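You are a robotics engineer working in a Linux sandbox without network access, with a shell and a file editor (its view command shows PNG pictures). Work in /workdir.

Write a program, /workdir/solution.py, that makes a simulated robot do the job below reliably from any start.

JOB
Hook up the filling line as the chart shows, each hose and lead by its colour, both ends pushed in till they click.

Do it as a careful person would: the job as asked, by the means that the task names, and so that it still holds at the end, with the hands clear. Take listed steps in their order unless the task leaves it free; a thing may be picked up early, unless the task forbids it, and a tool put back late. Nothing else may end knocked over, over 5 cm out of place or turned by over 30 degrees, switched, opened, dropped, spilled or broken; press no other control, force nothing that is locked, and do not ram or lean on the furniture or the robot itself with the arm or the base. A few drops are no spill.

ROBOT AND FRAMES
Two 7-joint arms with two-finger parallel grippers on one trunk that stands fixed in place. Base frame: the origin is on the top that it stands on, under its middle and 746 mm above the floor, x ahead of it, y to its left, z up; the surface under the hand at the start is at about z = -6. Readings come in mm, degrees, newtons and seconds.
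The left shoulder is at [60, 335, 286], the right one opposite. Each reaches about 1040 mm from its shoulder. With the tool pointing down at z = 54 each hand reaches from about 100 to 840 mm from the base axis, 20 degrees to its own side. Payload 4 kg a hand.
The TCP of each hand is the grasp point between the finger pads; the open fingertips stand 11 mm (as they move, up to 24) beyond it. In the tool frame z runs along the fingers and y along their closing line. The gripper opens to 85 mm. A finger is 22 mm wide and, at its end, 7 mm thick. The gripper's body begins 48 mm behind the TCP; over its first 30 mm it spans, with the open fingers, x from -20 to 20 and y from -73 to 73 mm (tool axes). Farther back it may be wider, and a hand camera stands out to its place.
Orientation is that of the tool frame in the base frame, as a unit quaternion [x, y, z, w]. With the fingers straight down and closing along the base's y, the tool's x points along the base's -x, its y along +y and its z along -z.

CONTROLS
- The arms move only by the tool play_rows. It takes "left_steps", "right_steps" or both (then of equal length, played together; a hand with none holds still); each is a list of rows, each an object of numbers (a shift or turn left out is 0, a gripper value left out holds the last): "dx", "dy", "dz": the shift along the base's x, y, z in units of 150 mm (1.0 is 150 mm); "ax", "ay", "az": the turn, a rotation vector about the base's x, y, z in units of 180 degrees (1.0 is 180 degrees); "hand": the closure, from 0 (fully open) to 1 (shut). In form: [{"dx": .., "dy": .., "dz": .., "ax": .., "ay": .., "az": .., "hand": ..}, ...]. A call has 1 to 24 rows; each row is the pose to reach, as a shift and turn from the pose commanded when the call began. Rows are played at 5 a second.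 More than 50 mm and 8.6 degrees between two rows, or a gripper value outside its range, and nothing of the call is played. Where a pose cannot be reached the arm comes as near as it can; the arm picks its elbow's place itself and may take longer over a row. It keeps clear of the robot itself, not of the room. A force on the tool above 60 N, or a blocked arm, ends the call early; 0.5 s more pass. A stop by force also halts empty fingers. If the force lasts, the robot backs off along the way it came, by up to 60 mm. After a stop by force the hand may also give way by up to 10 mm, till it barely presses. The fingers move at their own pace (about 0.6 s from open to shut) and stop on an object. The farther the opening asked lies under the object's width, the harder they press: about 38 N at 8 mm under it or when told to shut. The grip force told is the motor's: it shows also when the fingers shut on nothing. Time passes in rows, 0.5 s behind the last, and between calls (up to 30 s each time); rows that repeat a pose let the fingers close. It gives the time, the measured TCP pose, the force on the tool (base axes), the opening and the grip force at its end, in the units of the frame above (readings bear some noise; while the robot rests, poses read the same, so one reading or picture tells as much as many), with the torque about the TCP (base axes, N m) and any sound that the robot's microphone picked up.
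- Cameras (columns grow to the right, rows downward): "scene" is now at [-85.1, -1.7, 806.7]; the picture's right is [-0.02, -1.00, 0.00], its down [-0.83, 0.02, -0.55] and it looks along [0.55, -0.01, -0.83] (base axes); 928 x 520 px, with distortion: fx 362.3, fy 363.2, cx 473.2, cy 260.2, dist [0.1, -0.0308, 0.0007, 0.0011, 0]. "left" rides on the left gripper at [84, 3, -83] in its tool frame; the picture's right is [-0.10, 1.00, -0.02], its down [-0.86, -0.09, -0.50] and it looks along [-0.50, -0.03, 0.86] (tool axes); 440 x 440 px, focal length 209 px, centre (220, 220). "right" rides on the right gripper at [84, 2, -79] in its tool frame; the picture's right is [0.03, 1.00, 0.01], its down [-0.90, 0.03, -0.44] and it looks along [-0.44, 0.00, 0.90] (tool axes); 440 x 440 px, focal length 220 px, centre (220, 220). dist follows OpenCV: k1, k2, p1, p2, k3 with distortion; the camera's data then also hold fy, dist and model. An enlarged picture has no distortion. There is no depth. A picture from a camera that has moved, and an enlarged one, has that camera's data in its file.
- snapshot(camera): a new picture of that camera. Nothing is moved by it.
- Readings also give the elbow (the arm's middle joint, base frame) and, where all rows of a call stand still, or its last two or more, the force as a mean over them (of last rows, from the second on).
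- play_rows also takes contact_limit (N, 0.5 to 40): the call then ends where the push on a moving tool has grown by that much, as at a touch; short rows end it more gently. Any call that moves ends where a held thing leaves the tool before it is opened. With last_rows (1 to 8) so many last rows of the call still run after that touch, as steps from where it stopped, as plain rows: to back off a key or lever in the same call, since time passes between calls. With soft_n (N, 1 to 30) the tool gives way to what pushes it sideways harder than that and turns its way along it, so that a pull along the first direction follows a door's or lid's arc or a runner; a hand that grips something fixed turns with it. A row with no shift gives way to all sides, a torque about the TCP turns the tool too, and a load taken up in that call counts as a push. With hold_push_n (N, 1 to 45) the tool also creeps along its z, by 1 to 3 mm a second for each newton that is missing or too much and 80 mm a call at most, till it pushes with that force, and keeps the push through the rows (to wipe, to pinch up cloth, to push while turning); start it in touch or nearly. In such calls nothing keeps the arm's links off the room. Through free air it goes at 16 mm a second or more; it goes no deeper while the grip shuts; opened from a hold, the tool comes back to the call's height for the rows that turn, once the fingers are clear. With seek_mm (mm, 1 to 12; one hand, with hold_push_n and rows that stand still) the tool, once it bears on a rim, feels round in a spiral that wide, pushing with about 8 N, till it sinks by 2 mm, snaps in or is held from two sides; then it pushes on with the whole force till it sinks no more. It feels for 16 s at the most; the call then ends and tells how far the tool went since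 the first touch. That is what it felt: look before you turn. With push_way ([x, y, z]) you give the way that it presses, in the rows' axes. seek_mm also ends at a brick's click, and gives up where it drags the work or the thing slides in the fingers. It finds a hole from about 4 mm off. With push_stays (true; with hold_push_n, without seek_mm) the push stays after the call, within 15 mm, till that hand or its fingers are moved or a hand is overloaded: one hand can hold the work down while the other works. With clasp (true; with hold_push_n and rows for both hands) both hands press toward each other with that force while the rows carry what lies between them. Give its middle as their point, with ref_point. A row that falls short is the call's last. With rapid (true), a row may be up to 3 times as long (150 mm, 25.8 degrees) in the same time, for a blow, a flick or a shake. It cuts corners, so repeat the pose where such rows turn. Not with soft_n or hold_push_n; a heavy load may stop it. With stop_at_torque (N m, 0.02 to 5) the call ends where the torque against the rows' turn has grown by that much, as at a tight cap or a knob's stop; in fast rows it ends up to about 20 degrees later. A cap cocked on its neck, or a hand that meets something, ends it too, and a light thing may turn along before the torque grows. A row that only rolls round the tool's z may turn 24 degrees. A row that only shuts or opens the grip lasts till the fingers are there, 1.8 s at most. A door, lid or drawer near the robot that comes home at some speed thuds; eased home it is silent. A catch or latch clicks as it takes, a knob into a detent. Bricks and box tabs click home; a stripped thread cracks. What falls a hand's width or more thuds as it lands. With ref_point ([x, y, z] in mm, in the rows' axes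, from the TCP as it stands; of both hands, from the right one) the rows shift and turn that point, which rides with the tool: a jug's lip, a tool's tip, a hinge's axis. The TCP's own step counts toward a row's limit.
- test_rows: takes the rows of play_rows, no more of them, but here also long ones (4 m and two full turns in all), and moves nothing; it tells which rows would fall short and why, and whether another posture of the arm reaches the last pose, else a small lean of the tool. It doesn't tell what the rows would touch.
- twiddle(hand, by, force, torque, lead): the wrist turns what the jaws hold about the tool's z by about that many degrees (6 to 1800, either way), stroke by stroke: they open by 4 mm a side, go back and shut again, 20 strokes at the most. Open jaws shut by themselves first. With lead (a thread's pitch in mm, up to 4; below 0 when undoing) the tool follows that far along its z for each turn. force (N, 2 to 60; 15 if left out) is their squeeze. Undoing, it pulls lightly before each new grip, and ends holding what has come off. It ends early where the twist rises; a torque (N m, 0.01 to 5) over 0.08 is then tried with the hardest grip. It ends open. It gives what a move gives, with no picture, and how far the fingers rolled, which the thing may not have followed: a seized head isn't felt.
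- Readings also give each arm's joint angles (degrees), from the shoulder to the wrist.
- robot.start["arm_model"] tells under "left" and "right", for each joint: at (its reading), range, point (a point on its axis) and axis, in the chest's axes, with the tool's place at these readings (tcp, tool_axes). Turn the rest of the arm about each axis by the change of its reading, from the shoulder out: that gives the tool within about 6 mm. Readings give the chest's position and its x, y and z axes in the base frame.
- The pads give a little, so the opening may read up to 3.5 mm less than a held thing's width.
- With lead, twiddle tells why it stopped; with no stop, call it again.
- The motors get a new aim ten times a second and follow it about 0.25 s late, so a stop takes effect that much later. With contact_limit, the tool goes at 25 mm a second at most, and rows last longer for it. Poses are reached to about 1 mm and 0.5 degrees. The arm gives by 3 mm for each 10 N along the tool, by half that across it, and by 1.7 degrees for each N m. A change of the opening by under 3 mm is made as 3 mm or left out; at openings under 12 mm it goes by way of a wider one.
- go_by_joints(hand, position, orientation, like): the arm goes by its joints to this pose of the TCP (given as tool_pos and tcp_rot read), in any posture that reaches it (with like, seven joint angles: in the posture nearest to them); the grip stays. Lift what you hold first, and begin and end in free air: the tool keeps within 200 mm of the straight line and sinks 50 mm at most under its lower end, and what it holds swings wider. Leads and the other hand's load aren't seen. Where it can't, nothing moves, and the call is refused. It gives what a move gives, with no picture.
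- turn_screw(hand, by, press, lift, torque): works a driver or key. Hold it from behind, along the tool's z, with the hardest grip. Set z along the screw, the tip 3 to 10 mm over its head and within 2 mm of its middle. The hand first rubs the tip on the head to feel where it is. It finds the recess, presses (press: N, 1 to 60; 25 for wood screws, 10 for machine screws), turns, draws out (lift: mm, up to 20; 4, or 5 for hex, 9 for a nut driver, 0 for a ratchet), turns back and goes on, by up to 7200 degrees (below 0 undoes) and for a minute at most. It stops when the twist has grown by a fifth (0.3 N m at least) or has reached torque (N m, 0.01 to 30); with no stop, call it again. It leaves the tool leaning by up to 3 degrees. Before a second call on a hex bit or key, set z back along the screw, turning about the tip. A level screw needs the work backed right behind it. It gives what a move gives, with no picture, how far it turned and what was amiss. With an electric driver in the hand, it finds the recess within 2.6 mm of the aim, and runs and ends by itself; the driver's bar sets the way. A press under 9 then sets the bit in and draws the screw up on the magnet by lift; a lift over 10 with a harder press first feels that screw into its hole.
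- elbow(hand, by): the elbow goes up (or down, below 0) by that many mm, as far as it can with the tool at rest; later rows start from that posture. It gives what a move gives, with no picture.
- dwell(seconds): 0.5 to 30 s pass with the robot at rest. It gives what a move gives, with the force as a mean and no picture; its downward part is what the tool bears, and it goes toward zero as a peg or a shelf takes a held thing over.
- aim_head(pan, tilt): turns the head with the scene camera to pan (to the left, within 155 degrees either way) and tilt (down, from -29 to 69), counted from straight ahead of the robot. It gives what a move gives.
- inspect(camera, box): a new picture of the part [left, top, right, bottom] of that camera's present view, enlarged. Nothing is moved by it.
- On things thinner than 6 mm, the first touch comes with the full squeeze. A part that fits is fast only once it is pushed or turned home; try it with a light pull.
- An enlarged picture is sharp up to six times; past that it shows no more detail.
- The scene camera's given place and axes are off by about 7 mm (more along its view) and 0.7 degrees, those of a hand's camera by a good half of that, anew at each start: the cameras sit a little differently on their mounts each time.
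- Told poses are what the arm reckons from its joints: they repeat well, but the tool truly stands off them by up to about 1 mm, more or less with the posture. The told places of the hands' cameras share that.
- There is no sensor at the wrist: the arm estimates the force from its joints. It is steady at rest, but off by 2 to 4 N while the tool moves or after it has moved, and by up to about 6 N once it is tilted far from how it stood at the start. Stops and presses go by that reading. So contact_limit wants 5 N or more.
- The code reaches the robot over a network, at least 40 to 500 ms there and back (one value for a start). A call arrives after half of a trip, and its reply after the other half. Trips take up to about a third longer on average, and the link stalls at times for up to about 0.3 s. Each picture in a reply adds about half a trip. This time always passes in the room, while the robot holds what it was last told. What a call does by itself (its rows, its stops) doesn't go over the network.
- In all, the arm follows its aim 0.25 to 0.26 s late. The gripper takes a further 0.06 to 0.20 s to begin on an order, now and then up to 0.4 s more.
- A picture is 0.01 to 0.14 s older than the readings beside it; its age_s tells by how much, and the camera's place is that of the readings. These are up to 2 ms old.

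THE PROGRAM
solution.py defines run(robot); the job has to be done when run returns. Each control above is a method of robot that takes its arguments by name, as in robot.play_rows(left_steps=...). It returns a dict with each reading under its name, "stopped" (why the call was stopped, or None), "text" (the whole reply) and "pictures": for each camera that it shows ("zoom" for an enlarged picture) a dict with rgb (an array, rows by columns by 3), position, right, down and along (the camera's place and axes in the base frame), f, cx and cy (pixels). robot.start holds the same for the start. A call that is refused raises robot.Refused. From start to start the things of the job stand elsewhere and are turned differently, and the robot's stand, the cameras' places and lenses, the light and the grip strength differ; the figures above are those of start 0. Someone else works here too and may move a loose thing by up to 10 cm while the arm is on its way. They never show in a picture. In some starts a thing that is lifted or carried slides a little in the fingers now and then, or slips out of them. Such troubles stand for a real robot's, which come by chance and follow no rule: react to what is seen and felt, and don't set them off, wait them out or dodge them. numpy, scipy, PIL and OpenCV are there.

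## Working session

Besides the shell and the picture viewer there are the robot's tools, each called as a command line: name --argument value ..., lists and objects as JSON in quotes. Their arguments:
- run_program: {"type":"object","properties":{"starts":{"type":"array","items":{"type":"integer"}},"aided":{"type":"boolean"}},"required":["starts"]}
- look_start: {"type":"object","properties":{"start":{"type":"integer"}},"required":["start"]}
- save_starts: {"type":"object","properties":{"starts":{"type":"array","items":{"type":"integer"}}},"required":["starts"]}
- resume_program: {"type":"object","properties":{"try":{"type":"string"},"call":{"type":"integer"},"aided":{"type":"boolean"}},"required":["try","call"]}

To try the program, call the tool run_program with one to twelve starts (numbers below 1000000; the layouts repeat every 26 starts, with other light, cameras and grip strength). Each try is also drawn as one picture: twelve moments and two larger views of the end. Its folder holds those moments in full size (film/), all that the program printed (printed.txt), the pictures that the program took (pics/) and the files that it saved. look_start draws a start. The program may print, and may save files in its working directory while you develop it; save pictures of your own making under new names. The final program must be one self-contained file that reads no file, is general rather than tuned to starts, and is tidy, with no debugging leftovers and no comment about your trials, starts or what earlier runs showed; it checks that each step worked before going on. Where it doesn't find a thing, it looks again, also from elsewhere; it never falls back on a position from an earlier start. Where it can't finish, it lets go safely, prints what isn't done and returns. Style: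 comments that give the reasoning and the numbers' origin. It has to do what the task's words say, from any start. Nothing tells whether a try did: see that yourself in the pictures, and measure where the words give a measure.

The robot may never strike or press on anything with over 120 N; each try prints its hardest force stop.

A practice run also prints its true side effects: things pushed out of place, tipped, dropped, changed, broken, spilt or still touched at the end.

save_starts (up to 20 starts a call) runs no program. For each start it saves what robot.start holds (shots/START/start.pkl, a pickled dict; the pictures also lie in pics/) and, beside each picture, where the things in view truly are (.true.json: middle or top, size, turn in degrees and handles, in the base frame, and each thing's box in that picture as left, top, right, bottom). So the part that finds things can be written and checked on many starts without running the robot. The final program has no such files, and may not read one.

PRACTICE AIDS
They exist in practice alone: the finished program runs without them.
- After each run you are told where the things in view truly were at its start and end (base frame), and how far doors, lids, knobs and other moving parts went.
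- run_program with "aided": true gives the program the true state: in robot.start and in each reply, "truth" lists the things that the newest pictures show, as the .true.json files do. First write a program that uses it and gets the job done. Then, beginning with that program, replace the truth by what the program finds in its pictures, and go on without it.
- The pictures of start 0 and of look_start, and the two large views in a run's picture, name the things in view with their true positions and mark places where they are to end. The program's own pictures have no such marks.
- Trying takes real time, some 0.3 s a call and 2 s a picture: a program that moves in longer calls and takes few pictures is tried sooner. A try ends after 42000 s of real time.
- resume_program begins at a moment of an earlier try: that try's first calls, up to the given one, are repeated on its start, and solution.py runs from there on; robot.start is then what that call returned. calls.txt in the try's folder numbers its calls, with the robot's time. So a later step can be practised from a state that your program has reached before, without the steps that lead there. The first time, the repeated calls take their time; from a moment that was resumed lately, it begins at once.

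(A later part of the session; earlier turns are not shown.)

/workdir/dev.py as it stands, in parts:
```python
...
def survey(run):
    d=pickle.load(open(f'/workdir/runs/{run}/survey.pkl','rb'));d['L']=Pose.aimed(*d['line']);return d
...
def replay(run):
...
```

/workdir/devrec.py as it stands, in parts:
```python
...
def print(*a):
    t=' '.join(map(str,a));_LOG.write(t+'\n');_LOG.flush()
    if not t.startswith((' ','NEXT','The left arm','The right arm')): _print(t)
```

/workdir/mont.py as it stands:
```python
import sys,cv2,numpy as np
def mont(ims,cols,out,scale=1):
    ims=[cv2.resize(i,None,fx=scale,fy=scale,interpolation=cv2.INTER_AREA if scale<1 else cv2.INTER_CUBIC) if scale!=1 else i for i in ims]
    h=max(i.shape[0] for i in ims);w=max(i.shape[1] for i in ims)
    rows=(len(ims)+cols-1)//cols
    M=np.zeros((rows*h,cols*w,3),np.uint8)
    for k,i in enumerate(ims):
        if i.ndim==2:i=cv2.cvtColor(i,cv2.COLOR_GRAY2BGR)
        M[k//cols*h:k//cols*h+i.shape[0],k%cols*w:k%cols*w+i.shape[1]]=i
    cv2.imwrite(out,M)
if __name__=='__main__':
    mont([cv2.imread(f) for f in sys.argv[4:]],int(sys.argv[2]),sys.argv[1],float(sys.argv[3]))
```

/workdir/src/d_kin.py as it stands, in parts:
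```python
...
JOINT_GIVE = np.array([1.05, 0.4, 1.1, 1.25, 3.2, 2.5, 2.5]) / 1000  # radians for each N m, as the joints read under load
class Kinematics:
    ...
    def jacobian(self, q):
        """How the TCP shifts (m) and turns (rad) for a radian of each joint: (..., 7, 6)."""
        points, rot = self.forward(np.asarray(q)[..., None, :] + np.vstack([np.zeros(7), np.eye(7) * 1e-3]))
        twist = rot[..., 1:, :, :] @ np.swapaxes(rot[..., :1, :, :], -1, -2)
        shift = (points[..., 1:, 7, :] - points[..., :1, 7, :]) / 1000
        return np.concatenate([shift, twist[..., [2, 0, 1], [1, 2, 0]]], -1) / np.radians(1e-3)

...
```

```bash
cd /workdir && cat src/k_job.py; cat devrec.py; cat ctx.sh
```

```text
# -------------------------------------------------------------------------------------- the job

class Job:
    def __init__(self, robot):
        self.rig = Rig(robot)
        self.arms = list(self.rig.arms.values())
        self.survey = Survey(self.rig)
        self.wiring = None
        self.head_error = np.zeros(3)
        self.loose = []  # the newest sightings of loose plugs
        self.last_seen = {}  # colour: where its other end was
        self.visited = []  # (colour, place) of each attempt on a plug
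        self.attempts = {colour: 0 for colour in COLOURS}  # since one of its ends last went in
        self.rng = np.random.default_rng(0)
        self.lost = {colour: 0 for colour in COLOURS}  # how often a search for it found nothing
        self.pops = 0

    # --- getting to know the place

    def park(self, but=None):
        for arm in self.arms:
            if arm is not but:
                arm.park()

    def look_at(self, target, distance, headings=range(0, 360, 45), leans=(-15, 5, 25, 45)):
        """Bring the hand that gets there most easily to see the target, from as steep as it can."""
        best = None
        for arm, heading, (rank, lean) in itertools.product(self.arms, headings, enumerate(leans)):
            tool = viewing_pose(arm, target, self.rig.line.heading + heading, lean, distance)
            sight = np.linspace(tool.out(arm.mount.pos), target, 12)[:-2]
            if self.rig.room_distance(sight).min() > 0 and all(
                    to_segment(sight, a, b).min() > r for a, b, r in MAST + arm.capsules()[:2] + arm.other.capsules()[:2]):
                plan = arm.plan([tool], arm.gap)
                if plan and (best is None or plan[0] + 2 * rank < best[0]):
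                    best = (plan[0] + 2 * rank, arm, tool)
        if best is None:
            return None
        self.park(but=best[1])
        best[1].rise()
        return best[1] if best[1].go(best[2]) else None

    def find_devices(self):
        rig = self.rig
        rig.line = find_line(rig.head)
        for arm in self.arms:
            arm.set_gap(TRAVEL_GAP)
        self.park()
        for pan in (0.0, -35.0, 35.0, -70.0, 70.0):
            rig.call("aim_head", pan=pan, tilt=55.0)
            by_head = rig.line = find_line(rig.look("scene"))
            if by_head is not None:
                break
        else:
            raise Trouble("the row of devices is not in sight")
        for arm in self.arms:
            self.survey.measure(arm)
            arm.park()
        # The hands have now placed the row exactly; that tells how far the head's camera is off.
        middle = SOCKET_PLACES.mean(0)
        true, ray = rig.line.out(middle) - rig.head.pose.pos, by_head.out(middle) - rig.head.pose.pos
        self.head_error = true - ray * true[2] / ray[2]
        save_survey(rig)  #dev

    def find_wiring(self):
        rig = self.rig
        corners = chart_grid(rig.line)[[0, 0, -1, -1], [0, -1, 0, -1]]
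        self.wiring = read_chart(rig.look("scene", corners), rig.line)
        for distance in (330, 400, 280):
            if self.wiring is None:
                arm = self.look_at(rig.line.out([140, -290, 290]), distance, (0, -25, 25), (55, 40))
                self.wiring = arm and read_chart(rig.look(arm.name, corners), rig.line)
        if self.wiring is None:
            raise Trouble("the chart can't be read")

    # --- choosing the next plug

    def open_sockets(self, colour):
        return [k for k in self.wiring[colour] if k not in self.rig.plugged]

    def take_in(self, bench):
        """Put what a new map shows in place of older sightings there."""
        wanted = [colour for colour in COLOURS if self.open_sockets(colour)]
        new = [seen for colour in wanted for seen in bench.plugs(colour)]
        around = lattice(np.eye(3)[:2], (-50, -15, 20), (-20, 20))
        self.loose = new + [old for old in self.loose if old.colour in wanted and not bench.shows(old.pose.out(around))
                            and all(seen.colour != old.colour or length(seen.pose.pos - old.pose.pos) > 40 for seen in new)]
        return new

    def overview(self):
        self.park()
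        views = [self.rig.look("scene", self.rig.line.out(lattice(np.eye(3)[:2], (0, -420), ends)), 10)
                 for ends in ((250, -330), (-300, -880))]
        for view in views:
            view.pose = view.pose.shifted(self.head_error)
        bench = BenchMap(self.rig, views, slack=4)
        self.take_in(bench)
        save_map(bench, self.loose)  #dev
        return bench

    def search(self, colour):
        """Look with the hands for a plug that the head doesn't see, first where its cord led."""
        line = self.rig.line
        places = list(line.out(lattice(np.eye(3)[:2], (-80, -290), np.linspace(100, -820, 5))))
        if colour in self.last_seen:
            places = [self.last_seen[colour]] + sorted(places, key=lambda place: length(place - self.last_seen[colour]))
        anchor = self.anchor(colour)
        for place in places:
            arm = (anchor is None or length(place - anchor) < SHAPES[colour].reach + 100) and self.look_at(place, 280)
            if arm:
                bench = BenchMap(self.rig, [self.rig.look(arm.name)])
                if any(seen.colour == colour and self.is_real(seen) for seen in self.take_in(bench)):
                    return bench
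        self.lost[colour] += 1
        raise Trouble(f"a {colour} plug is not to be found")

    def is_real(self, seen):
        """A faint sighting that came to nothing twice is no plug."""
        return self.tried(seen) < (8 if seen.score > 0.7 else 2)

    def tried(self, seen):
        return len([place for colour, place in self.visited if colour == seen.colour and length(place - seen.pose.pos) < 25])

    def anchor(self, colour):
        """Where the cord bends off behind its plug that is in a socket; None while both ends are loose."""
        fast = [k for k in self.wiring[colour] if k in self.rig.plugged]
        return self.survey.socket(fast[0]).out(KNEE) if fast else None

    def destination(self, seen):
        """A plug's socket, and the turn toward it that leaves the cord in a plain bow, without a
        loop: clockwise for its left end, the other way for its right end."""
        line, anchor = self.rig.line, self.anchor(seen.colour)
        root = seen.path[-1] if anchor is None else anchor
        chord = (bearing(seen.pose.pos - root) - line.heading) % 360
        k = self.open_sockets(seen.colour)[0 if chord < 180 else -1]
        heading = chord + wrap(seen.pose.heading - line.heading - chord)
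        return k, (0 if k == self.wiring[seen.colour][0] else 360) - heading

    def under_bow(self, colour, point):
        """Whether that cord, once hooked up, hangs over or round this point."""
        x, y, _ = self.rig.line.into(point)
        left, right = (SOCKETS[k].y for k in self.wiring[colour])
        return x > -160 and right - 30 < y < left + 30

    def next_colour(self):
        """Finish a cord that is begun. Else take one that lies on top, that will hang over no loose
        plug and that is near the devices, for it is then drawn across no other."""
        wanted = [colour for colour in COLOURS if self.open_sockets(colour)]

        def cost(colour):
            own = [seen for seen in self.loose if seen.colour == colour and seen.score > 0.6]
            return (-10 * (self.anchor(colour) is not None) + 2.5 * max(self.attempts[colour] - 2, 0) + 15 * self.lost[colour]
                    + 4 * any(seen.under & set(wanted) for seen in own)
                    + sum(self.under_bow(colour, seen.pose.pos) for seen in self.loose if seen.colour != colour)
                    - np.mean([self.rig.line.into(seen.path)[:, 0].mean() for seen in own] or [-500]) / 100)

        return min(wanted, key=cost)

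    def hookup_move(self, bench, seen):
        """How to hook a plug up as it lies. After a failure only a bare landing will do, after two none."""
        turn_of = self.tried(seen) % 4
        places = landings(bench, seen.colour, seen.pose, SHAPES[seen.colour].body, turn_of == 0) if turn_of < 2 else []
        return plan_hookup(self.rig, seen.colour, seen.pose, places, *self.destination(seen), self.anchor(seen.colour))

    def other_end(self, seen):
        """Where the cord's other plug will lie once this one is in its socket."""
        shape, socket = SHAPES[seen.colour], self.survey.socket(self.destination(seen)[0])
        onward = unit(seen.path[-1] - seen.path[max(len(seen.path) - 8, 0)])
        place = seen.path[-1] + onward * (shape.reach + TAIL - 5 * len(seen.path))
        root = socket.out([-70, 0, -SOCKET_HEIGHT])
        if length(place - root) < shape.reach:
            return Pose.aimed(place, bearing(onward))
        return Pose.aimed(root + unit(place - root) * shape.reach, bearing(place - root))

    def next_plug(self):
        bench = self.overview()
        colour = self.next_colour()
        if not any(seen.colour == colour and self.is_real(seen) for seen in self.loose):
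            bench = self.search(colour)
        ranked = []
        for seen in self.loose:
            if seen.colour == colour:
                move = self.hookup_move(bench, seen)
                cost = (20 if move is None else move.cost) + 30 * ramp(seen.score, 0.75, 0.45) + 10 * self.tried(seen)
                if self.anchor(colour) is None:
                    cost += 2 * awkwardness(bench, colour, self.other_end(seen))
                ranked.append((cost, seen, move))
        print("NEXT", colour, [(round(c), self.rig.line.into(s.pose.pos)[:2].round().tolist(), m and m.arm.name) for c, s, m in ranked], "call", len(REC.log) - 1)  #dev
        return min(ranked, key=lambda entry: entry[0])[1:]

    # --- handling a plug

    def go_over(self, move):
        self.park(but=move.arm)
        if abs(move.arm.joints - move.posture).max() > 6:
            move.arm.travel(move.posture, move.hold.over(LOOK))

    def examine(self, seen, move):
        """Look at a plug from close by. Gives a map of its surroundings and a new, exact sighting."""
        for _ in range(3):
            if move is not None:
                self.go_over(move)
            arm = move.arm if move is not None else self.look_at(seen.pose.pos, 230)
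            if arm is None:
                break
            bench = BenchMap(self.rig, [self.rig.look(arm.name)])
            near = [new for new in self.take_in(bench) if new.colour == seen.colour and length(new.pose.pos - seen.pose.pos) < 140]
            save_map(bench, near)  #dev
            if not near:
                break
            before, seen = seen, min(near, key=lambda new: length(new.pose.pos - seen.pose.pos) - 100 * new.score)
            plug = measure_lying(arm, seen.colour, seen.pose) if length(seen.pose.pos - before.pose.pos) < 50 else None
            if plug is not None:
                return bench, seen._replace(pose=plug)
            move = None
        raise Trouble(f"the {seen.colour} plug is not where it was seen")

    def take(self, move, seen):
        """Take a plug, after a last look, or its cord. Gives the handle's pose in the tool's frame."""
        arm, hold, colour = move.arm, move.hold, seen.colour
        self.go_over(move)
        if not arm.glide(hold.over(80), gap=hold.opening) or not arm.glide(hold.over(HOVER), limit=8):
            raise Trouble(f"the hand met something over the {colour} cord")
        if hold.radius == SHAPES[colour].body:
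            plug = measure_lying(arm, colour, seen.pose)
            if plug is None:
                raise Trouble(f"the {colour} plug has moved")
            hold = hold._replace(handle=plug @ seen.pose.inverse() @ hold.handle)
        arm.glide(hold.over(18), hold.over(0), limit=6)
        if arm.pose.pos[2] > hold.grasp.pos[2] + 2.5:
            raise Trouble(f"a finger came down on something beside the {colour} cord")
        if hold.slide and not arm.glide(hold.grasp, limit=10) and length(arm.pose.pos - hold.grasp.pos) > 4:
            raise Trouble(f"the fingers were held up beside the {colour} plug")
        held = arm.pose.inverse() @ hold.handle
        arm.set_gap(0)
        print("  took", arm.name, "gap", arm.gap, "grip", arm._read("grip_force"), "off", hold.handle.into(arm.pose.pos) - hold.handle.into(hold.grasp.pos))  #dev
        # A plug reads its own width; a soft cord reads less, down to nothing.
        if not (-1.8 if hold.radius == SHAPES[colour].body else -4.5) < arm.gap - 2 * hold.radius < min(1.8, hold.radius / 4):
            raise Trouble(f"the fingers did not close on the {colour} cord alone")
        # The closing fingers centre the plug and set it straight between them.
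        ahead = unit(held.ahead * (1, 0, 1))
        return Pose(held.pos * (1, 0, 1), np.array([ahead, (0, 1, 0), np.cross(ahead, (0, 1, 0))]).T)

    def tow(self, bench, seen):
        move = plan_tow(self.rig, bench, seen, self.destination(seen)[1], self.anchor(seen.colour), self.rng if self.tried(seen) > 2 else None)
        if move is None:
            raise Trouble(f"no hand can get at the {seen.colour} plug")
        print("  TOW", move.arm.name, "r", move.hold.radius, describe(move, self.rig))  #dev
        self.take(move, seen)
        move.arm.glide(*move.hold.tools, limit=10)

    def hook_up(self, seen, move):
        arm, hold, colour, k = move.arm, move.hold, seen.colour, self.destination(seen)[0]
        socket = self.survey.socket(k)
        print("  HOOK", arm.name, SOCKETS[k].label, "swing", round(self.destination(seen)[1]), describe(move, self.rig))  #dev
        held = self.take(move, seen)
        if self.anchor(colour) is None:
            self.last_seen[colour] = self.other_end(seen).pos
        self.loose = [other for other in self.loose if other.colour != colour]
        # A plug that is home holds about 30 N, so a cord that catches stops the arm well before.
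        arrived = arm.glide(*hold.tools[:-3], limit=12)
        if arrived:
            arm.brace(hold.tools[-3:], USUAL_PUSH * socket.ahead)
        if not arrived or not arm.glide(*hold.tools[-3:-1], limit=12):
            raise Trouble(f"the {colour} cord caught, or its plug slipped out, on the way")
        clicked = insert(arm, colour, k, socket, held)
        self.rig.plugged[k] = False
        arm.set_gap(2 * hold.radius + 10)
        self.judge(arm, colour, k, clicked)

    def judge(self, arm, colour, k, firm):
        """Note what a hand sees in a socket: nothing, a plug that stands out, or one that is home."""
        standout = measure_standout(arm, colour, self.survey.socket(k))
        if standout is not None:
            self.rig.plugged[k] = firm and standout < FLUSH
        elif find_socket(self.rig.look(arm.name, self.survey.socket(k).pos, 20), self.rig.line,
                         self.survey.socket(k).pos, SOCKETS[k].hole, 3) is not None:
            self.rig.plugged.pop(k, None)
        else:
            self.rig.plugged[k] = firm
        print("  JUDGE", SOCKETS[k].label, self.rig.plugged.get(k))  #dev

    def colour_of(self, k):
        return next(colour for colour in COLOURS if k in self.wiring[colour])

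    def push_again(self, k):
        """Go back to a plug that sits in its socket but isn't home."""
        colour, socket = self.colour_of(k), self.survey.socket(k)
        radius = SHAPES[colour].body
        del self.rig.plugged[k]  # so that it is no obstacle to the hand
        try:
            neck = socket @ Pose([-BODY, 0, 0])
            grips = [(lean / 5 + abs(roll) / 7, Pose.aimed([0, 0, 0], 0, 0, roll) @ grip_frame(radius, lean, 0, 0))
                     for lean in (10, 20) for roll in (0, -15, 15, -30, 30)]
            move = cheapest_move(self.arms, [(penalty, Hold(neck, radius, grip, 2 * radius + 10, 0, [neck @ Pose([10, 0, 0])]))
                                             for penalty, grip in grips], HARDEST_PUSH * socket.ahead)
            if move is None:
                raise Trouble(f"no hand reaches {SOCKETS[k].label}")
            print("  AGAIN", move.arm.name, SOCKETS[k].label, describe(move, self.rig))  #dev
            self.go_over(move)
            if not move.arm.glide(move.hold.over(HOVER), move.hold.grasp, gap=move.hold.opening, limit=8):
                raise Trouble(f"the hand met something at {SOCKETS[k].label}")
            firm = press_home(move.arm, colour, socket, move.hold.grip)
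        finally:
            self.rig.plugged[k] = False
        self.judge(move.arm, colour, k, firm)

    def check_sockets(self):
        for k, home in sorted(self.rig.plugged.items()):
            arm = self.look_at(self.survey.socket(k).out([-15, 0, 0]), 200, (0, -45, 45, -90, 90), (0, 15, 30))
            if arm is not None:
                self.judge(arm, self.colour_of(k), k, home)

    def clear_hands(self):
        """Lay down whatever a hand still holds, let go and lift the hands off the work."""
        line = self.rig.line
        for arm in self.arms:
            if 2 < arm.gap < 19:
                tips = line.into(arm.pose.out([0, 0, fingertip(arm.gap)]))
                if tips[2] > 25:
                    arm.glide(arm.aim.shifted(min(-120 - tips[0], 0) * line.ahead), limit=10)
                if tips[2] > 8:
                    arm.glide(arm.aim.shifted((5 - tips[2]) * UP), limit=6)
            if arm.gap < 19:
                arm.set_gap(24)
            arm.rise()

    def work_on_next_plug(self):
        seen, move = self.next_plug()
        self.attempts[seen.colour] += 1
        try:
            bench, seen = self.examine(seen, move)
            move = self.hookup_move(bench, seen)
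            if move is None:
                self.tow(bench, seen)
            else:
                self.hook_up(seen, move)
                self.attempts[seen.colour] = 0
        finally:
            self.visited.append((seen.colour, seen.pose.pos))

    def unfinished(self):
        return [k for k in range(len(SOCKETS)) if not self.rig.plugged.get(k)]

    def work(self):
        self.find_devices()
        self.find_wiring()
        pushes = [0] * len(SOCKETS)
        for _ in range(40):  # twelve plugs, and room for mishaps
            half_in = [k for k, home in self.rig.plugged.items() if not home and pushes[k] < 2]
            try:
                if self.rig.heard.count("pop") > self.pops:  # a plug has come out somewhere
                    self.pops = self.rig.heard.count("pop")
                    self.check_sockets()
                elif half_in:
                    pushes[half_in[0]] += 1
                    self.push_again(half_in[0])
                elif any(self.open_sockets(colour) and self.lost[colour] < 2 for colour in COLOURS):
                    self.work_on_next_plug()
                else:
                    before = dict(self.rig.plugged)
                    self.check_sockets()
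                    if self.rig.plugged == before:
                        return
            except (Trouble, self.rig.robot.Refused) as trouble:
                print(f"Trying again, since {trouble}.")
            self.clear_hands()


def run(robot):
    job = Job(robot)
    for step in (job.work, job.clear_hands, job.park):
        try:
            step()
        except (Trouble, robot.Refused) as trouble:
            print(f"Stopped, since {trouble}.")
    final_picture(job)  #dev
    missing = [SOCKETS[k].label for k in job.unfinished()]
    print(f"Not done: {', '.join(missing)}." if missing else "All twelve ends are home as the chart shows.")


# ---- dev recorder
import pickle as _pk, time as _time
class _Rec:
    def __init__(s,r):
        s._r=r;s.start=r.start;s.Refused=r.Refused;s.log=[];s._add('start',{},r.start);s.wall={}
    def _add(s,n,a,rep):
        d={k:v for k,v in rep.items() if k not in('pictures','text')}
        d['pictures']={c:{k:v for k,v in p.items() if k!='rgb'} for c,p in rep.get('pictures',{}).items()}
        s.log.append((n,a,d))
    def __getattr__(s,n):
        def f(**a):
            t=_time.time()
            try: rep=getattr(s._r,n)(**a)
            except s.Refused:
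                l=[r for _,_,r in s.log if 'left_joint angles' in r][-1]
                print('  REFUSED',n,a.get('hand'),l['left_joint angles'],l['right_joint angles'],np.round(a.get('like',0),1).tolist());raise
            s._add(n,a,rep)
            if rep.get('stopped') or rep.get('heard') not in (None,'','snap'): print('  STOP',len(s.log)-1,str(rep.get('stopped'))[:90],rep.get('heard'))
            w=s.wall.setdefault(n,[0,0]);w[0]+=1;w[1]=round(w[1]+_time.time()-t,1)
            return rep
        return f
_inner=run
def run(robot):
    global REC
    REC=_Rec(robot);t=_time.time();np.set_printoptions(precision=2,suppress=True,linewidth=170)
    try:_inner(REC)
    except Exception:
        import traceback;print('CRASH',traceback.format_exc()[-420:]);raise SystemExit(1)
    finally:
        _pk.dump(REC.log,open('log.pkl','wb'));print(' wall',round(_time.time()-t),REC.wall)
PUSHES=[]
def P(p): return f"{p.pos.round(1)} h{p.heading:.1f} r{p.rise:.1f}"
def save_survey(rig):
    _pk.dump(dict(line=(rig.line.pos,rig.line.heading),mounts={a.name:(a.mount_error.pos,a.mount_error.rot) for a in rig.arms.values()}),open('survey.pkl','wb'))
def save_map(m,found):
    im=np.clip(m.ratio*120,0,255).astype(np.uint8)[...,::-1].copy();im[~m.shown]//=2
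    Q=lambda p:tuple(np.round(((m.line.into(p)[:2]-(m.FAR,m.RIGHT))/m.CELL)[::-1]).astype(int).tolist())
    for s in found: cv2.arrowedLine(im,Q(s.pose.out([-29,0,0])),Q(s.pose.out([25,0,0])),(255,0,255),1,tipLength=0.2);cv2.circle(im,Q(s.path[-1]),2,(255,255,0),-1)
    cv2.imwrite('map%03d.jpg'%(len(REC.log)-1),im[::-1,::-1])
def describe(move,rig):
    cost,move=move.cost,move.hold
    z=move.grip.rot[:,2];e=rig.line.inverse()@move.way[-1]@move.grip;h=rig.line.inverse()@move.handle
    return "at %s h%.0f lean %.0f roll %.0f endroll %.0f open %.0f slide %.0f cost %.1f to %s"%(h.pos.round(),h.heading,np.degrees(np.arcsin(z[0])),np.degrees(np.arcsin(move.grip.rot[2,1])),np.degrees(np.arcsin(e.rot[2,1])),move.opening,move.slide,cost,rig.line.into(move.way[-4 if len(move.way)>4 else -1].pos)[:2].round())
def final_picture(job):
    _pk.dump(PUSHES,open('pushes.pkl','wb'))
    cv2.imwrite('final.png',job.rig.look('scene',job.rig.line.out([(20,60,60),(20,-720,60),(-200,60,0),(-200,-720,0)])).rgb[:,:,::-1])
_print=print
_LOG=open('log.txt','w')
def print(*a):
    t=' '.join(map(str,a));_LOG.write(t+'\n');_LOG.flush()
    if not t.startswith((' ','NEXT','The left arm','The right arm')): _print(t)
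#!/bin/bash
# lines before each trouble
grep -v "another way" runs/$1/log.txt | grep -B${2:-4} -E "Trying again|Stopped|JUDGE.*(False|None)" | cut -c1-${3:-190}
```

```bash
cd /workdir; ls runs | tail -12; cat dev.py | head -120
```

```text
019_start11
019_start13
019_start14
019_start17
019_start22
019_start4
020_start0
020_start10
020_start11
020_start14
020_start22
020_start4
import glob,pickle,json,sys,time
for f in sorted(glob.glob('/workdir/src/*.py')): exec(compile(open(f).read(),f,'exec'))
from mont import mont
def start(s): return pickle.load(open(f'/workdir/shots/{s}/start.pkl','rb'))
np.set_printoptions(precision=2,suppress=True,linewidth=170)
import os
def pic(path):
    j=json.load(open(path[:-4]+'.json'));j=dict(j);j['rgb']=cv2.imread(path)[:,:,::-1].copy();return j
def pics(run,kind=''): return sorted(glob.glob(f'/workdir/runs/{run}/pics/*{kind}.png'))
def survey(run):
    d=pickle.load(open(f'/workdir/runs/{run}/survey.pkl','rb'));d['L']=Pose.aimed(*d['line']);return d
def bgr(x): return np.clip(x,0,255).astype(np.uint8)[...,::-1].copy()
class Fake:
    "replays a run's state at the call that made a given picture"
    class Refused(Exception): pass
def replay(run):
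    log=pickle.load(open(f'/workdir/runs/{run}/log.pkl','rb'));files=[p for p in pics(run) if not os.path.basename(p).startswith('000')]
    f=Fake();f.start=dict(log[0][2]);f.start['pictures']={c:pic(f'/workdir/runs/{run}/pics/000_{c}.png') for c in ('left','right','scene')}
    rig=Rig(f);out=[];rd=dict(f.start);k=0
    if os.path.exists(f'/workdir/runs/{run}/survey.pkl'):
        d=survey(run);rig.line=d['L']
        for n,a in rig.arms.items(): a.mount_error=Pose(*d['mounts'][n])
    for i,(n,a,rep) in enumerate(log[1:]):
        rd=dict(rd);rd.update(rep)
        for c in rep['pictures']:
            if k<len(files): out.append((i+1,a.get('camera',c),files[k],rd));k+=1
    def view(j):
        i,cam,fn,rd=out[j];rig.readings=rd;v=View(pic(fn));arm=rig.arms.get(cam)
        if arm is not None: v.pose=v.told@arm.mount_error
        rig._mask_robot(v,arm);return v
    return rig,out,view
def truth(s):
    j=json.load(open(glob.glob(f'/workdir/shots/{s%26}/**/*scene.true.json',recursive=True)[0]))
    return [t for t in (j if isinstance(j,list) else j['things']) if 'plug' in t['name'] or 'coupler' in t['name']]
DRAW={'red':(0,0,255),'yellow':(0,255,255),'blue':(255,120,0),'green':(0,255,0),'white':(255,0,255),'black':(255,255,0)}
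def drawmap(m,found):
    im=bgr(m.ratio*120);im[~m.shown]//=2
    P=lambda p:tuple(np.round(((m.line.into(p)[:2]-(m.FAR,m.RIGHT))/m.CELL)[::-1]).astype(int).tolist())
    for s in found:
        cv2.arrowedLine(im,P(s.pose.out([-29,0,0])),P(s.pose.out([25,0,0])),(255,0,255),1,tipLength=0.2)
        for p in s.path[::2]: cv2.circle(im,P(p),1,DRAW[s.colour],-1)
    return im[::-1,::-1].copy()
def P(p): return f"{p.pos.round(1)} h{p.heading:.1f} r{p.rise:.1f}"
exec(open('/workdir/devrec.py').read().split('def describe')[1].split('def final_picture')[0].join(['def describe','']))
WIRING={'red':[0,1],'yellow':[2,3],'blue':[4,8],'green':[5,9],'white':[6,10],'black':[7,11]}
def job_of(rig):
    J=Job.__new__(Job);J.rig=rig;J.arms=list(rig.arms.values());J.survey=Survey(rig);J.wiring=WIRING;J.loose=[];J.visited=[];return J
def at_call(out,c): return [j for j,o in enumerate(out) if o[0]==c][0]
def loglines(run): return open(f'/workdir/runs/{run}/log.txt').read().splitlines()
def show(run,calls,cols=4,h=330):
    rig,out,view=replay(run);ims=[]
    for i,cam,fn,rd in out:
        if i in calls:
            im=cv2.imread(fn);s=h/max(im.shape[:2]);im=cv2.resize(im,None,fx=s,fy=s,interpolation=cv2.INTER_AREA);c=np.zeros((h,h,3),np.uint8);c[:im.shape[0],:im.shape[1]]=im[:h,:h]
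            cv2.putText(c,f'{run[4:]} {i} {cam}',(3,14),0,0.45,(255,0,255),1);ims.append(c)
    return ims
def sheet(ims,cols=4,fn='/workdir/v/a.png'):
    ims=list(ims)+[np.zeros_like(ims[0])]*(-len(ims)%cols);cv2.imwrite(fn,np.vstack([np.hstack(ims[i:i+cols]) for i in range(0,len(ims),cols)]))
```

```bash
cd /workdir && ls runs/020*10* | head; cut -c1-200 runs/020*_10*/log.txt | grep -v -E "^  (lying|held|hole|standout|took)" | head -120
```

```text
calls.txt
film
film.png
final.png
log.pkl
log.txt
map037.jpg
map039.jpg
map041.jpg
map043.jpgcut: 'runs/020*_10*/log.txt': No such file or directory
```

```bash
cd /workdir && cut -c1-220 runs/020_start10/log.txt | grep -v -E "^  (lying|held|hole|took)" | head -130
```

```text
NEXT red [(62, [-121.0, -123.0], None), (31, [-44.0, 134.0], None)] call 37
Trying again, since the red plug is not where it was seen.
NEXT red [(62, [-121.0, -123.0], None), (41, [-44.0, 134.0], None)] call 39
Trying again, since the red plug is not where it was seen.
NEXT red [(61, [-121.0, -123.0], None), (51, [-44.0, 134.0], None)] call 41
Trying again, since the red plug is not where it was seen.
NEXT white [(7, [-45.0, -557.0], 'right'), (29, [-92.0, -194.0], 'right')] call 43
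  HOOK right SWITCH START swing 52 at [ -37. -554.   11.] h-52 lean 10 roll 0 endroll 0 open 26 slide 0 cost 2.1 to [-120. -590.]
  push cap 33 [ 0.1 -0.3] -17.3:0 -14.9:2 -12.8:3 -10.0:4 -8.0:7 -6.9:10 -6.0:12 -2.2:10! [-0.3  0.9]
  standout [-1.1 -0.   0.6] h0.1 r1.6 0.98
  JUDGE SWITCH START True
NEXT white [(6, [-141.0, -277.0], 'right')] call 74
  HOOK right PUMP START swing -72 at [-130. -281.    7.] h72 lean 10 roll 0 endroll 0 open 26 slide 0 cost 2.0 to [-120. -360.]
  push cap 43 [0.7 0.6] -17.4:0 -13.7:-0 -11.2:2 -9.7:4 -6.6:5 -5.7:7 -4.9:9 -4.1:12 -1.6:12! [-0.2 -0.1]
  standout [-0.9  0.2  0.4] h0.5 r1.1 0.84
  JUDGE PUMP START True
NEXT black [(17, [-209.0, -302.0], 'right'), (7, [-137.0, -699.0], 'left')] call 106
  HOOK left BATTERY POWER swing 120 at [-127. -697.    7.] h-120 lean 10 roll 0 endroll 0 open 26 slide 0 cost 3.4 to [-120. -665.]
  push cap 49 [ 0.3 -0.9] -12.4:0 -10.3:1 -9.6:5 -9.3:11 -4.9:8 -2.0:8! [-0.   0.7]
  standout [-1.7 -0.1  0.4] h-0.2 r0.8 0.95
  JUDGE BATTERY POWER False
  AGAIN left BATTERY POWER at [ -29. -665.   46.] h-0 lean 10 roll 0 endroll 0 open 24 slide 0 cost 3.4 to [ -19. -665.]
  standout [-1.   0.1  0.6] h-0.1 r1.6 0.96
  push cap 46 [ 0.  -0.5] -2.5:0 -2.4:5 -2.3:8 -2.3:13 -2.4:19 -2.3:22 -2.3:27 -2.1:30 -2.2:38 -2.1:40 -2.1:43 -2.1:45 -2.0:47 [ 0.2 -0.5]
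  standout [-0.8  0.1  0.4] h0.1 r1.0 0.95
  JUDGE BATTERY POWER True
NEXT black [(4, [-213.0, -326.0], 'right')] call 157
  HOOK right PUMP POWER swing -98 at [-203. -328.    7.] h98 lean 10 roll 0 endroll 0 open 26 slide 0 cost 2.4 to [-120. -405.]
  push cap 39 [ 0.  -0.3] -13.3:0 -10.0:0 -7.5:1 -6.0:4 -5.2:7 -4.3:10 -0.6:10! [-0.2  0. ]
  standout [-0.   0.   0.3] h0.1 r0.7 0.96
  JUDGE PUMP POWER True
NEXT blue [(5, [-288.0, -211.0], 'left'), (32, [-154.0, 128.0], None)] call 188
  HOOK left NOZZLES A swing 83 at [-279. -206.    8.] h-83 lean 10 roll 8 endroll 0 open 22 slide 0 cost 8.8 to [-120. -475.]
  push cap 40 [ 0.1 -0.4] -14.4:0 -11.8:0 -10.2:4 -9.8:7 -7.2:9 -6.5:12 -5.9:15 -5.4:17 -3.7:18 -1.0:20! [-0.4  0.7]
  standout [-0.1  0.2  0.5] h0.1 r1.1 0.99
  JUDGE NOZZLES A True
NEXT blue [(5, [-280.0, -244.0], 'right')] call 223
  HOOK right PUMP A swing -119 at [-268. -247.    8.] h119 lean 10 roll 0 endroll 0 open 28 slide 0 cost 2.8 to [-120. -265.]
  push cap 36 [-0.3 -0. ] -15.3:0 -12.3:-1 -9.8:2 -9.1:5 -8.7:8 -6.2:9 -5.7:12 -5.2:15 -4.9:18 -4.0:20 -3.9:23 0.3:22! [0.2 0.1]
  standout [0.7 0.2 0.2] h0.1 r0.3 1.0
  JUDGE PUMP A True
NEXT green [(12, [-388.0, -696.0], 'right'), (8, [-272.0, -394.0], 'right')] call 259
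  HOOK right PUMP B swing -113 at [-262. -396.    8.] h113 lean 10 roll 0 endroll 0 open 28 slide 0 cost 2.2 to [-120. -310.]
  push cap 41 [-0.5  0.1] -15.2:0 -12.2:-1 -10.4:-0 -9.3:3 -8.6:6 -8.5:10 -5.7:12 -5.7:15 -5.1:17 -4.6:22 -4.4:24 -3.2:26 0.0:25! [-0.2  0. ]
  standout [ 0.4 -0.1  0.5] h0.3 r1.1 1.0
  JUDGE PUMP B True
NEXT green [(5, [-312.0, -507.0], 'right')] call 296
  HOOK right NOZZLES B swing 130 at [-303. -507.    8.] h-130 lean 10 roll 0 endroll 0 open 28 slide 0 cost 2.8 to [-120. -520.]
  push cap 45 [ 0.2 -0.2] -15.0:0 -12.3:-0 -11.1:3 -10.5:8 -9.5:11 -7.5:14 -7.2:17 -6.0:22 -5.2:25 -3.8:27 -1.3:29! [-0.4  0.8]
  standout [-0.5 -0.1  0.5] h0.1 r1.1 0.98
  JUDGE NOZZLES B True
NEXT red [(61, [-121.0, -123.0], None), (61, [-44.0, 134.0], None)] call 331
  TOW right r 8 at [-94. -92.   8.] h62 lean 20 roll 0 endroll 0 open 28 slide 0 cost 3.5 to [-153. -121.]
NEXT yellow [(10, [-329.0, -323.0], 'left'), (7, [-328.0, -63.0], 'left')] call 348
  HOOK left FILTER OUT swing -91 at [-315.  -67.    8.] h91 lean 10 roll 0 endroll 15 open 28 slide 0 cost 5.5 to [-120. -150.]
  STOP 380 stopped in row 1 (left hand): the arm was blocked; the commanded pose is now the measured  None
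  push cap 32 [-0.  -0.3] -15.0:0 -11.8:1 -9.8:3 -9.2:6 -9.2:7 -8.8:10 -8.5:15 -6.0:13 -5.6:16 -5.5:18 -5.3:22 -4.5:24 -4.2:24 -4.2:28 -4.1:29 -3.8:33 [-0.5  0.1]
  standout [-3.3 -0.6  0. ] h-0.1 r0.0 0.98
  standout [-2.   0.2  0.5] h-0.2 r0.7 1.0
  JUDGE FILTER OUT False
  AGAIN left FILTER OUT at [ -29. -150.   46.] h-0 lean 10 roll 15 endroll 15 open 26 slide 0 cost 13.1 to [ -19. -150.]
  standout [-2.6 -0.1  0.4] h-0.2 r0.5 0.98
  push cap 39 [-0.3 -0.3] -2.9:0 -2.8:3 -2.8:6 -2.9:9 -3.1:12 -3.2:15 -3.1:19 -3.2:21 -3.0:25 -1.6:26 0.5:27! [-1.  -1.4]
  standout [-0.6 -0.4  0.6] h1.6 r1.4 1.0
  JUDGE FILTER OUT True
NEXT yellow [(14, [-256.0, -184.0], 'right'), (39, [-35.0, -114.0], None)] call 415
  HOOK right PUMP IN swing 168 at [-245. -184.   10.] h-168 lean 20 roll 0 endroll 0 open 28 slide 0 cost 8.6 to [ -70. -220.]
  push cap 30 [-0.   0.5] -15.1:0 -12.9:2 -12.2:5 -9.8:6 -8.9:8 -8.5:11 -8.1:13 -7.5:16 -6.8:19 -2.8:19! [0.2 1.1]
  standout [0.3 0.1 0.7] h-0.1 r1.7 0.98
  JUDGE PUMP IN True
NEXT red [(54, [-168.0, -160.0], None), (28, [-70.0, 89.0], None)] call 451
Trying again, since the red plug is not where it was seen.
NEXT red [(54, [-167.0, -157.0], None), (38, [-70.0, 89.0], None)] call 469
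  TOW left r 3.5 at [-113.   -6.    4.] h57 lean 35 roll 0 endroll 0 open 22 slide 0 cost 10.7 to [-186. -137.]
NEXT red [(26, [-237.0, -289.0], 'left'), (21, [-164.0, -31.0], None)] call 490
  TOW left r 8 at [-154.  -37.    8.] h68 lean 35 roll 0 endroll 0 open 28 slide 0 cost 5.7 to [-220. -173.]
NEXT red [(17, [-317.0, -412.0], 'left'), (13, [-232.0, -162.0], 'right')] call 508
  HOOK right URN OUT swing -59 at [-223. -164.    8.] h59 lean 10 roll 0 endroll 30 open 28 slide 0 cost 11.7 to [-70.  -0.]
  STOP 540 stopped in row 1 (right hand): the arm was blocked; the commanded pose is now the measured None
  push cap 29 [ 0.1 -0. ] -14.6:0 -11.9:-1 -8.7:-1 -8.4:2 -8.2:4 -7.7:6 -7.5:8 -7.3:11 -6.5:13 -3.4:13 -3.4:15 -3.3:18 -2.5:20 -2.2:22 -2.0:24 -2.0:27 [-0.1 -1. ]
  standout [-3.9 -0.5 -0.2] h0.7 r-0.2 1.0
  standout [-1.9  0.1  0.5] h0.2 r0.7 1.0
  JUDGE URN OUT False
  AGAIN right URN OUT at [-29.   0.  46.] h-0 lean 10 roll 30 endroll 30 open 26 slide 0 cost 18.9 to [-19.   0.]
  standout [0.5 0.7 0.5] h-0.4 r1.0 0.78
  STOP 565 stopped in row 1 (right hand): the arm was blocked; the commanded pose is now the measured None
  push cap 29 [-0.5 -0.4] -1.4:0 -1.3:3 -1.4:7 -1.5:9 -1.6:12 -1.5:14 -1.5:16 -1.5:18 -1.5:20 -1.4:22 -1.3:25 [-0.9  1.1]
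  standout [ 0.7  0.  -0.1] h0.8 r-0.9 0.75
  JUDGE URN OUT False
  AGAIN right URN OUT at [-29.   0.  46.] h-0 lean 10 roll 30 endroll 30 open 26 slide 0 cost 19.0 to [-19.   0.]
  standout [-0.2 -0.  -0. ] h1.4 r-0.9 0.93
  STOP 590 stopped in row 1 (right hand): the arm was blocked; the commanded pose is now the measured None
  push cap 29 [-0.1  0.1] -1.3:0 -1.2:2 -1.1:5 -1.2:7 -1.2:10 -1.2:12 -1.3:15 -1.2:17 -1.2:19 -1.2:22 -1.3:25 -1.3:26 [-0.1  0.8]
  standout [ 1.8  1.3 -0.1] h0.7 r-0.8 0.74
  JUDGE URN OUT False
NEXT red [(20, [-256.0, -77.0], None)] call 599
  TOW left r 8 at [-220.  -58.   13.] h32 lean 20 roll 0 endroll 0 open 28 slide 0 cost 6.5 to [ -95. -125.]
NEXT red [(20, [-153.0, -172.0], None)] call 617
  TOW right r 8 at [-138. -138.    8.] h84 lean 20 roll 0 endroll 0 open 28 slide 0 cost 6.9 to [-177.  -87.]
NEXT red [(20, [-216.0, -134.0], None)] call 636
  TOW left r 8 at [-189. -107.    8.] h56 lean 20 roll 0 endroll 0 open 28 slide 0 cost 5.3 to [-144. -134.]
NEXT red [(30, [-160.0, -167.0], None)] call 655
  TOW right r 8 at [-146. -133.    8.] h85 lean 20 roll 0 endroll 0 open 28 slide 0 cost 6.6 to [-185.  -83.]
NEXT red [(30, [-221.0, -128.0], None)] call 672
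  TOW left r 8 at [-193.  -98.    8.] h58 lean 20 roll 0 endroll 0 open 28 slide 0 cost 5.5 to [-148. -125.]
NEXT red [(30, [-169.0, -162.0], None)] call 690
  TOW left r 8 at [-154. -125.    8.] h85 lean 20 roll 0 endroll 0 open 28 slide 0 cost 7.1 to [-193.  -76.]
NEXT red [(40, [-225.0, -123.0], None)] call 707
  TOW left r 8 at [-197.  -91.    8.] h60 lean 20 roll 0 endroll 0 open 28 slide 0 cost 5.6 to [-152. -118.]
NEXT red [(30, [-173.0, -157.0], None)] call 725
  TOW left r 8 at [-160. -120.    8.] h89 lean 35 roll 0 endroll 0 open 28 slide 0 cost 7.9 to [-199.  -71.]
NEXT red [(40, [-227.0, -118.0], None)] call 744
  TOW left r 8 at [-201.  -85.    8.] h63 lean 20 roll 0 endroll 0 open 28 slide 0 cost 8.7 to [-156. -113.]
NEXT red [(40, [-172.0, -153.0], None)] call 762
  TOW left r 3.5 at [-143.  -34.    4.] h65 lean 35 roll 0 endroll 0 open 22 slide 0 cost 10.5 to [-43. -32.]
NEXT red [(60, [-218.0, -116.0], None)] call 778
  TOW right r 8 at [-193.  -94.   25.] h58 lean 20 roll 0 endroll 0 open 28 slide 0 cost 7.6 to [-147. -120.]
NEXT red [(70, [-162.0, -154.0], None), (78, [-160.0, -140.0], None)] call 797
  HOOK right FILTER IN swing 91 at [-151. -156.   12.] h-91 lean 10 roll 0 endroll 15 open 28 slide 0 cost 9.0 to [ -70. -100.]
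  push cap 31 [ 0.1 -0.1] -14.5:0 -11.6:2 -10.1:3 -9.5:5 -8.3:7 -6.6:8 -6.1:10 -5.7:13 -5.1:15 -4.7:17 -4.1:20 -0.2:18! [ 0. -0.]
  standout [1.2 0.3 0.2] h-0.3 r-0.1 1.0
  JUDGE FILTER IN True
  standout [-2.3 -0.  -0.3] h-0.7 r-1.6 0.89
  JUDGE URN OUT False
  standout [ 1.  -0.5  0.1] h0.1 r0.0 0.98
  JUDGE FILTER IN True
  standout [ 0.5 -0.1  0.1] h-0.3 r-0.1 0.99
  JUDGE FILTER OUT True
  standout [ 0.2 -0.3  0.2] h0.7 r0.3 0.99
  JUDGE PUMP IN True
```

```bash
cd /workdir && sed -n '540,570p' runs/020_start10/calls.txt | cut -c1-170; python3 - <<'E'
import pickle
log=pickle.load(open('/workdir/runs/020_start10/log.pkl','rb'))
for i in range(550,568):
    n,a,r=log[i];print(i,n,r.get('right_tool_pos'),r.get('right_wrist_force'),r.get('right_finger_gap'),r.get('right_joint angles'),r.get('stopped'))
E
```

```text
540 825.5 s play_rows
541 826.3 s play_rows
542 826.3 s inspect
543 827.6 s play_rows
544 827.6 s inspect
545 829.1 s play_rows
546 830.6 s go_by_joints
547 835.6 s play_rows
548 835.6 s inspect
549 836.5 s play_rows
550 837.2 s play_rows
551 838.0 s play_rows
552 838.8 s play_rows
553 839.5 s play_rows
554 840.9 s play_rows
555 841.7 s play_rows
556 842.4 s play_rows
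557 843.2 s play_rows
558 844.1 s play_rows
559 844.8 s play_rows
560 845.6 s play_rows
561 846.4 s play_rows
562 847.1 s play_rows
563 847.9 s play_rows
564 848.7 s play_rows
565 850.0 s play_rows
566 850.7 s play_rows
567 852.1 s play_rows
568 852.1 s inspect
569 853.6 s play_rows
570 855.2 s go_by_joints
550 play_rows [853.8, -148.2, 56.4] [-1.3, 1.4, 1.7] 25.5 [22.6, 68.6, 7.7, 43.8, 18.7, 44.8, 54.3] None
551 play_rows [853.6, -146.9, 56.8] [-0.5, 0.4, 1.5] 25.5 [22.6, 69.2, 7.5, 42.1, 18.4, 46.4, 54.4] None
552 play_rows [854.1, -147.4, 55.0] [-0.3, 1.2, 1.8] 25.5 [22.7, 69.3, 7.6, 42.2, 18.7, 46.3, 54.7] None
553 play_rows [853.7, -147.4, 57.3] [-0.4, 1.0, 0.8] 25.5 [22.9, 68.8, 7.9, 43.2, 19.0, 45.4, 54.2] None
554 play_rows [853.4, -146.1, 55.8] [-0.6, 2.0, 0.6] 9.2 [22.7, 68.7, 7.6, 43.6, 18.8, 44.8, 54.3] None
555 play_rows [853.1, -146.2, 56.0] [0.6, 5.0, 0.3] 9.2 [22.6, 68.4, 7.4, 44.2, 18.7, 44.3, 54.5] None
556 play_rows [853.2, -146.1, 56.2] [-0.1, 8.5, 0.7] 9.2 [22.7, 68.9, 7.4, 43.0, 18.7, 45.5, 54.8] None
557 play_rows [853.5, -146.0, 56.5] [-0.2, 10.5, 0.5] 9.2 [22.6, 68.8, 7.4, 43.1, 18.6, 45.4, 54.6] None
558 play_rows [853.6, -145.9, 56.7] [0.3, 13.5, 0.6] 9.2 [22.8, 69.2, 7.6, 42.2, 18.7, 46.4, 54.5] None
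559 play_rows [853.3, -146.0, 56.9] [0.9, 15.9, 0.6] 9.2 [22.6, 68.9, 7.4, 42.9, 18.7, 45.7, 54.7] None
560 play_rows [853.2, -146.0, 56.9] [0.8, 17.8, 0.3] 9.2 [22.8, 68.8, 7.7, 43.2, 18.8, 45.5, 54.3] None
561 play_rows [853.3, -146.0, 57.0] [-0.1, 19.9, -0.1] 9.2 [22.7, 69.0, 7.5, 42.6, 18.7, 46.1, 54.6] None
562 play_rows [853.5, -146.0, 57.1] [0.6, 22.0, 0.5] 9.2 [22.8, 69.4, 7.6, 41.6, 18.6, 47.1, 54.6] None
563 play_rows [853.3, -146.1, 57.3] [0.9, 24.4, 0.7] 9.2 [23.5, 69.1, 9.8, 42.5, 15.9, 46.0, 55.6] None
564 play_rows [853.1, -146.2, 57.3] [0.7, 26.8, 0.7] 9.2 [23.5, 68.8, 9.8, 43.1, 16.0, 45.5, 55.5] None
565 play_rows [853.0, -146.2, 57.3] [-1.9, 1.8, 0.9] 9.2 [23.3, 68.9, 9.5, 42.8, 16.1, 45.7, 55.8] stopped in row 1 (right hand): the arm was blocked; the commanded pose is now the measured one
566 play_rows [853.1, -146.2, 57.3] [-3.3, 3.4, 0.5] 9.2 [23.3, 69.0, 9.5, 42.6, 16.1, 46.0, 55.9] None
567 play_rows [854.2, -147.9, 58.2] [-1.6, 1.5, 0.2] 25.5 [23.3, 69.2, 9.7, 42.1, 16.3, 46.5, 56.0] None
```

```bash
cd /workdir && cp solution.py sol020.py && python3 -c "
import pickle;print(pickle.load(open('/workdir/runs/020_start10/survey.pkl','rb'))['line'])" && cat > solution.py <<'E'
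import numpy as np
def run(robot):
    def pr(t,r): print(t,r['t'],r['right_tool_pos'],r['right_tcp_rot'],r['right_wrist_force'],r['right_wrist_torque'],r.get('heard'),r.get('stopped'))
    h=np.radians(HEAD);way=[np.cos(h),np.sin(h),0]
    r=robot.start;pr('s',r)
    for f in (25,35,45):
        r=robot.play_rows(right_steps=[{'dx':0}]*12,hold_push_n=f,push_way=way);pr(f,r);print(r['text'][:300])
        r=robot.dwell(seconds=0.5);pr('dw',r)
E
python3 - <<'E'
import pickle
h=pickle.load(open('/workdir/runs/020_start10/survey.pkl','rb'))['line'][1]
open('/workdir/solution.py','a').write(f'HEAD={h}\n')
E
```

```text
(array([ 862.37714462, -192.09883291,   -5.51260947]), -90.9788496346733)
```

resume_program --try "020_start10" --call 554

```text
start 10: the program ran to its end; ended at 854 s after 6 calls; force stops 0; side effects: red hose a is still touched; red hose is still touched; picture: runs/021_start10/film.png
truly, at the start (base frame, mm): red hose middle [864.0, -134.0, 0.0]; red coupler middle [979.0, -159.0, 3.0], turned 83.0 degrees; red coupler middle [753.0, -87.0, 3.0], turned -119.0 degrees; yellow hose middle [673.0, 127.0, 0.0]; yellow coupler middle [788.0, 125.0, 3.0], turned 90.0 degrees; yellow coupler middle [558.0, 131.0, 3.0], turned -92.0 degrees; blue hose middle [840.0, 61.0, -1.0]; blue coupler middle [983.0, -41.0, 3.0], turned -139.0 degrees; blue coupler middle [671.0, 91.0, 3.0], turned 96.0 degrees; green hose middle [293.0, 78.0, -1.0]; green coupler middle [460.0, 72.0, 3.0], turned 111.0 degrees; green coupler middle [178.0, 189.0, 3.0], turned -156.0 degrees; white lead middle [483.0, -63.0, -2.0]; white plug middle [659.0, -100.0, 2.0], turned -134.0 degrees; white plug middle [315.0, -141.0, 2.0], turned 127.0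 degrees; black lead middle [361.0, -57.0, -2.0]
truly, at the end (base frame, mm): red hose middle [841.0, -61.0, 31.0]; red coupler middle [861.0, -178.0, 42.0], turned 10.0 degrees; red coupler middle [794.0, 45.0, 5.0], turned 176.0 degrees; yellow hose middle [684.0, -114.0, 35.0]; yellow coupler middle [712.0, -178.0, 41.0], turned -3.0 degrees; yellow coupler middle [642.0, -177.0, 40.0], turned 2.0 degrees; blue hose middle [488.0, -92.0, 28.0]; blue coupler middle [597.0, -176.0, 41.0], turned -13.0 degrees; blue coupler middle [387.0, -172.0, 41.0], turned 0.0 degrees; green hose middle [453.0, -91.0, 32.0]; green coupler middle [552.0, -175.0, 41.0], turned -2.0 degrees; green coupler middle [342.0, -171.0, 41.0], turned -1.0 degrees; white lead middle [383.0, -86.0, 19.0]; white plug middle [502.0, -174.0, 41.0], turned 179.0 degrees; white plug middle [272.0, -170.0, 41.0], turned 177.0 degrees; black lead middle [332.0, -82.0, 19.0]
s 840.9 [853.6, -145.8, 55.9] [0.701, 0.659, 0.124, 0.243] [-0.6, 2.0, 0.6] [0.17, -0.14, 0.07] None None
25 843.9 [851.8, -147.2, 57.7] [0.694, 0.667, 0.14, 0.232] [1.8, 24.4, 1.2] [0.41, 0.01, 0.28] None None
t: 843.9
left_tool_pos: [271.9, 329.1, 609.4]
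left_tcp_rot: [0.538, 0.805, 0.139, 0.208]
left_wrist_force: [-0.1, 0.2, -0.2]
left_mean force: [0.08, 0.5, -0.28]
left_wrist_torque: [0.12, -0.13, 0.07]
left_finger_gap: 23.7
left_grip_force: 0.1
left_joint angles: [-3.4, -24.1, -0.6, 72.1, -1.7, 103.0,
dw 844.9 [851.8, -147.2, 57.8] [0.694, 0.667, 0.14, 0.232] [1.7, 24.4, 1.2] [0.41, 0.0, 0.27] None None
35 848.4 [851.4, -147.3, 57.9] [0.69, 0.671, 0.149, 0.226] [-0.5, 1.3, 0.4] [0.03, -0.02, 0.0] None stopped in row 12 (right hand): the arm was blocked; the commanded pose is now the measured one
t: 848.4
left_tool_pos: [272.0, 329.0, 609.4]
left_tcp_rot: [0.538, 0.805, 0.139, 0.208]
left_wrist_force: [-1.9, 0.0, 0.3]
left_mean force: [0.06, 0.51, -0.31]
left_wrist_torque: [0.1, -0.3, 0.1]
left_finger_gap: 23.7
left_grip_force: 0.0
left_joint angles: [-3.4, -24.1, -0.6, 72.1, -1.6, 103.0, -1
dw 849.5 [851.5, -147.2, 57.7] [0.69, 0.671, 0.148, 0.227] [0.0, 0.9, 0.7] [-0.01, -0.02, 0.0] None None
45 852.9 [849.7, -149.1, 59.0] [0.675, 0.686, 0.179, 0.206] [1.1, 2.8, -1.3] [-0.13, -0.14, 0.01] None stopped in row 12 (right hand): the arm was blocked; the commanded pose is now the measured one
t: 852.9
left_tool_pos: [272.2, 328.7, 609.4]
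left_tcp_rot: [0.538, 0.805, 0.139, 0.208]
left_wrist_force: [-2.1, -1.1, 0.0]
left_mean force: [-1.86, -0.05, 0.22]
left_wrist_torque: [0.27, -0.34, 0.15]
left_finger_gap: 23.7
left_grip_force: 0.1
left_joint angles: [-3.4, -24.1, -0.6, 72.1, -1.7, 103.
dw 854.0 [849.8, -149.0, 58.8] [0.675, 0.686, 0.178, 0.207] [-0.3, 1.9, -1.9] [-0.18, -0.16, -0.05] None None
```

```bash
cd /workdir && cat > t15.py <<'E'
from dev import *
rig,out,view=replay('020_start10')
log=pickle.load(open('/workdir/runs/020_start10/log.pkl','rb'))
rig.readings.update(log[554][2]);arm=rig.arms['right'];axis=rig.line.ahead
J=arm.kin.jacobian(arm.joints);give=(J.T*JOINT_GIVE@J)[:,:3]*np.repeat([1000,np.degrees(1)],3)[:,None]
g=give@axis;print(g,(J[:,:3]@axis))
open('solution.py','w').write(f'''
import numpy as np
G=np.array({g.tolist()})
def run(robot):
    def pr(t,r): print(t,r['t'],r['right_tool_pos'],r['right_tcp_rot'],r['right_wrist_force'],r['right_wrist_torque'],r.get('heard'),r.get('stopped'))
    def row(f): return dict(zip(('dx','dy','dz','ax','ay','az'),(G*f/np.repeat([150,180],3)).tolist()))
    r=robot.start;pr('s',r)
    for F in (36,42,48):
        fs=list(np.linspace(0,F,11)[1:])+[F,F,F]+list(np.linspace(F,20,4)[1:])
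        r=robot.play_rows(right_steps=[row(f) for f in fs]);pr(F,r)
        if not r['stopped']:
            r=robot.play_rows(right_steps=[row(-10),row(-20)]);pr('back',r)
''')
E
python3 t15.py
```

```text
[ 0.09 -1.14 -0.06 -0.07  0.02 -0.06] [-0.79  0.09  0.48  0.19  0.17  0.18 -0.  ]
```

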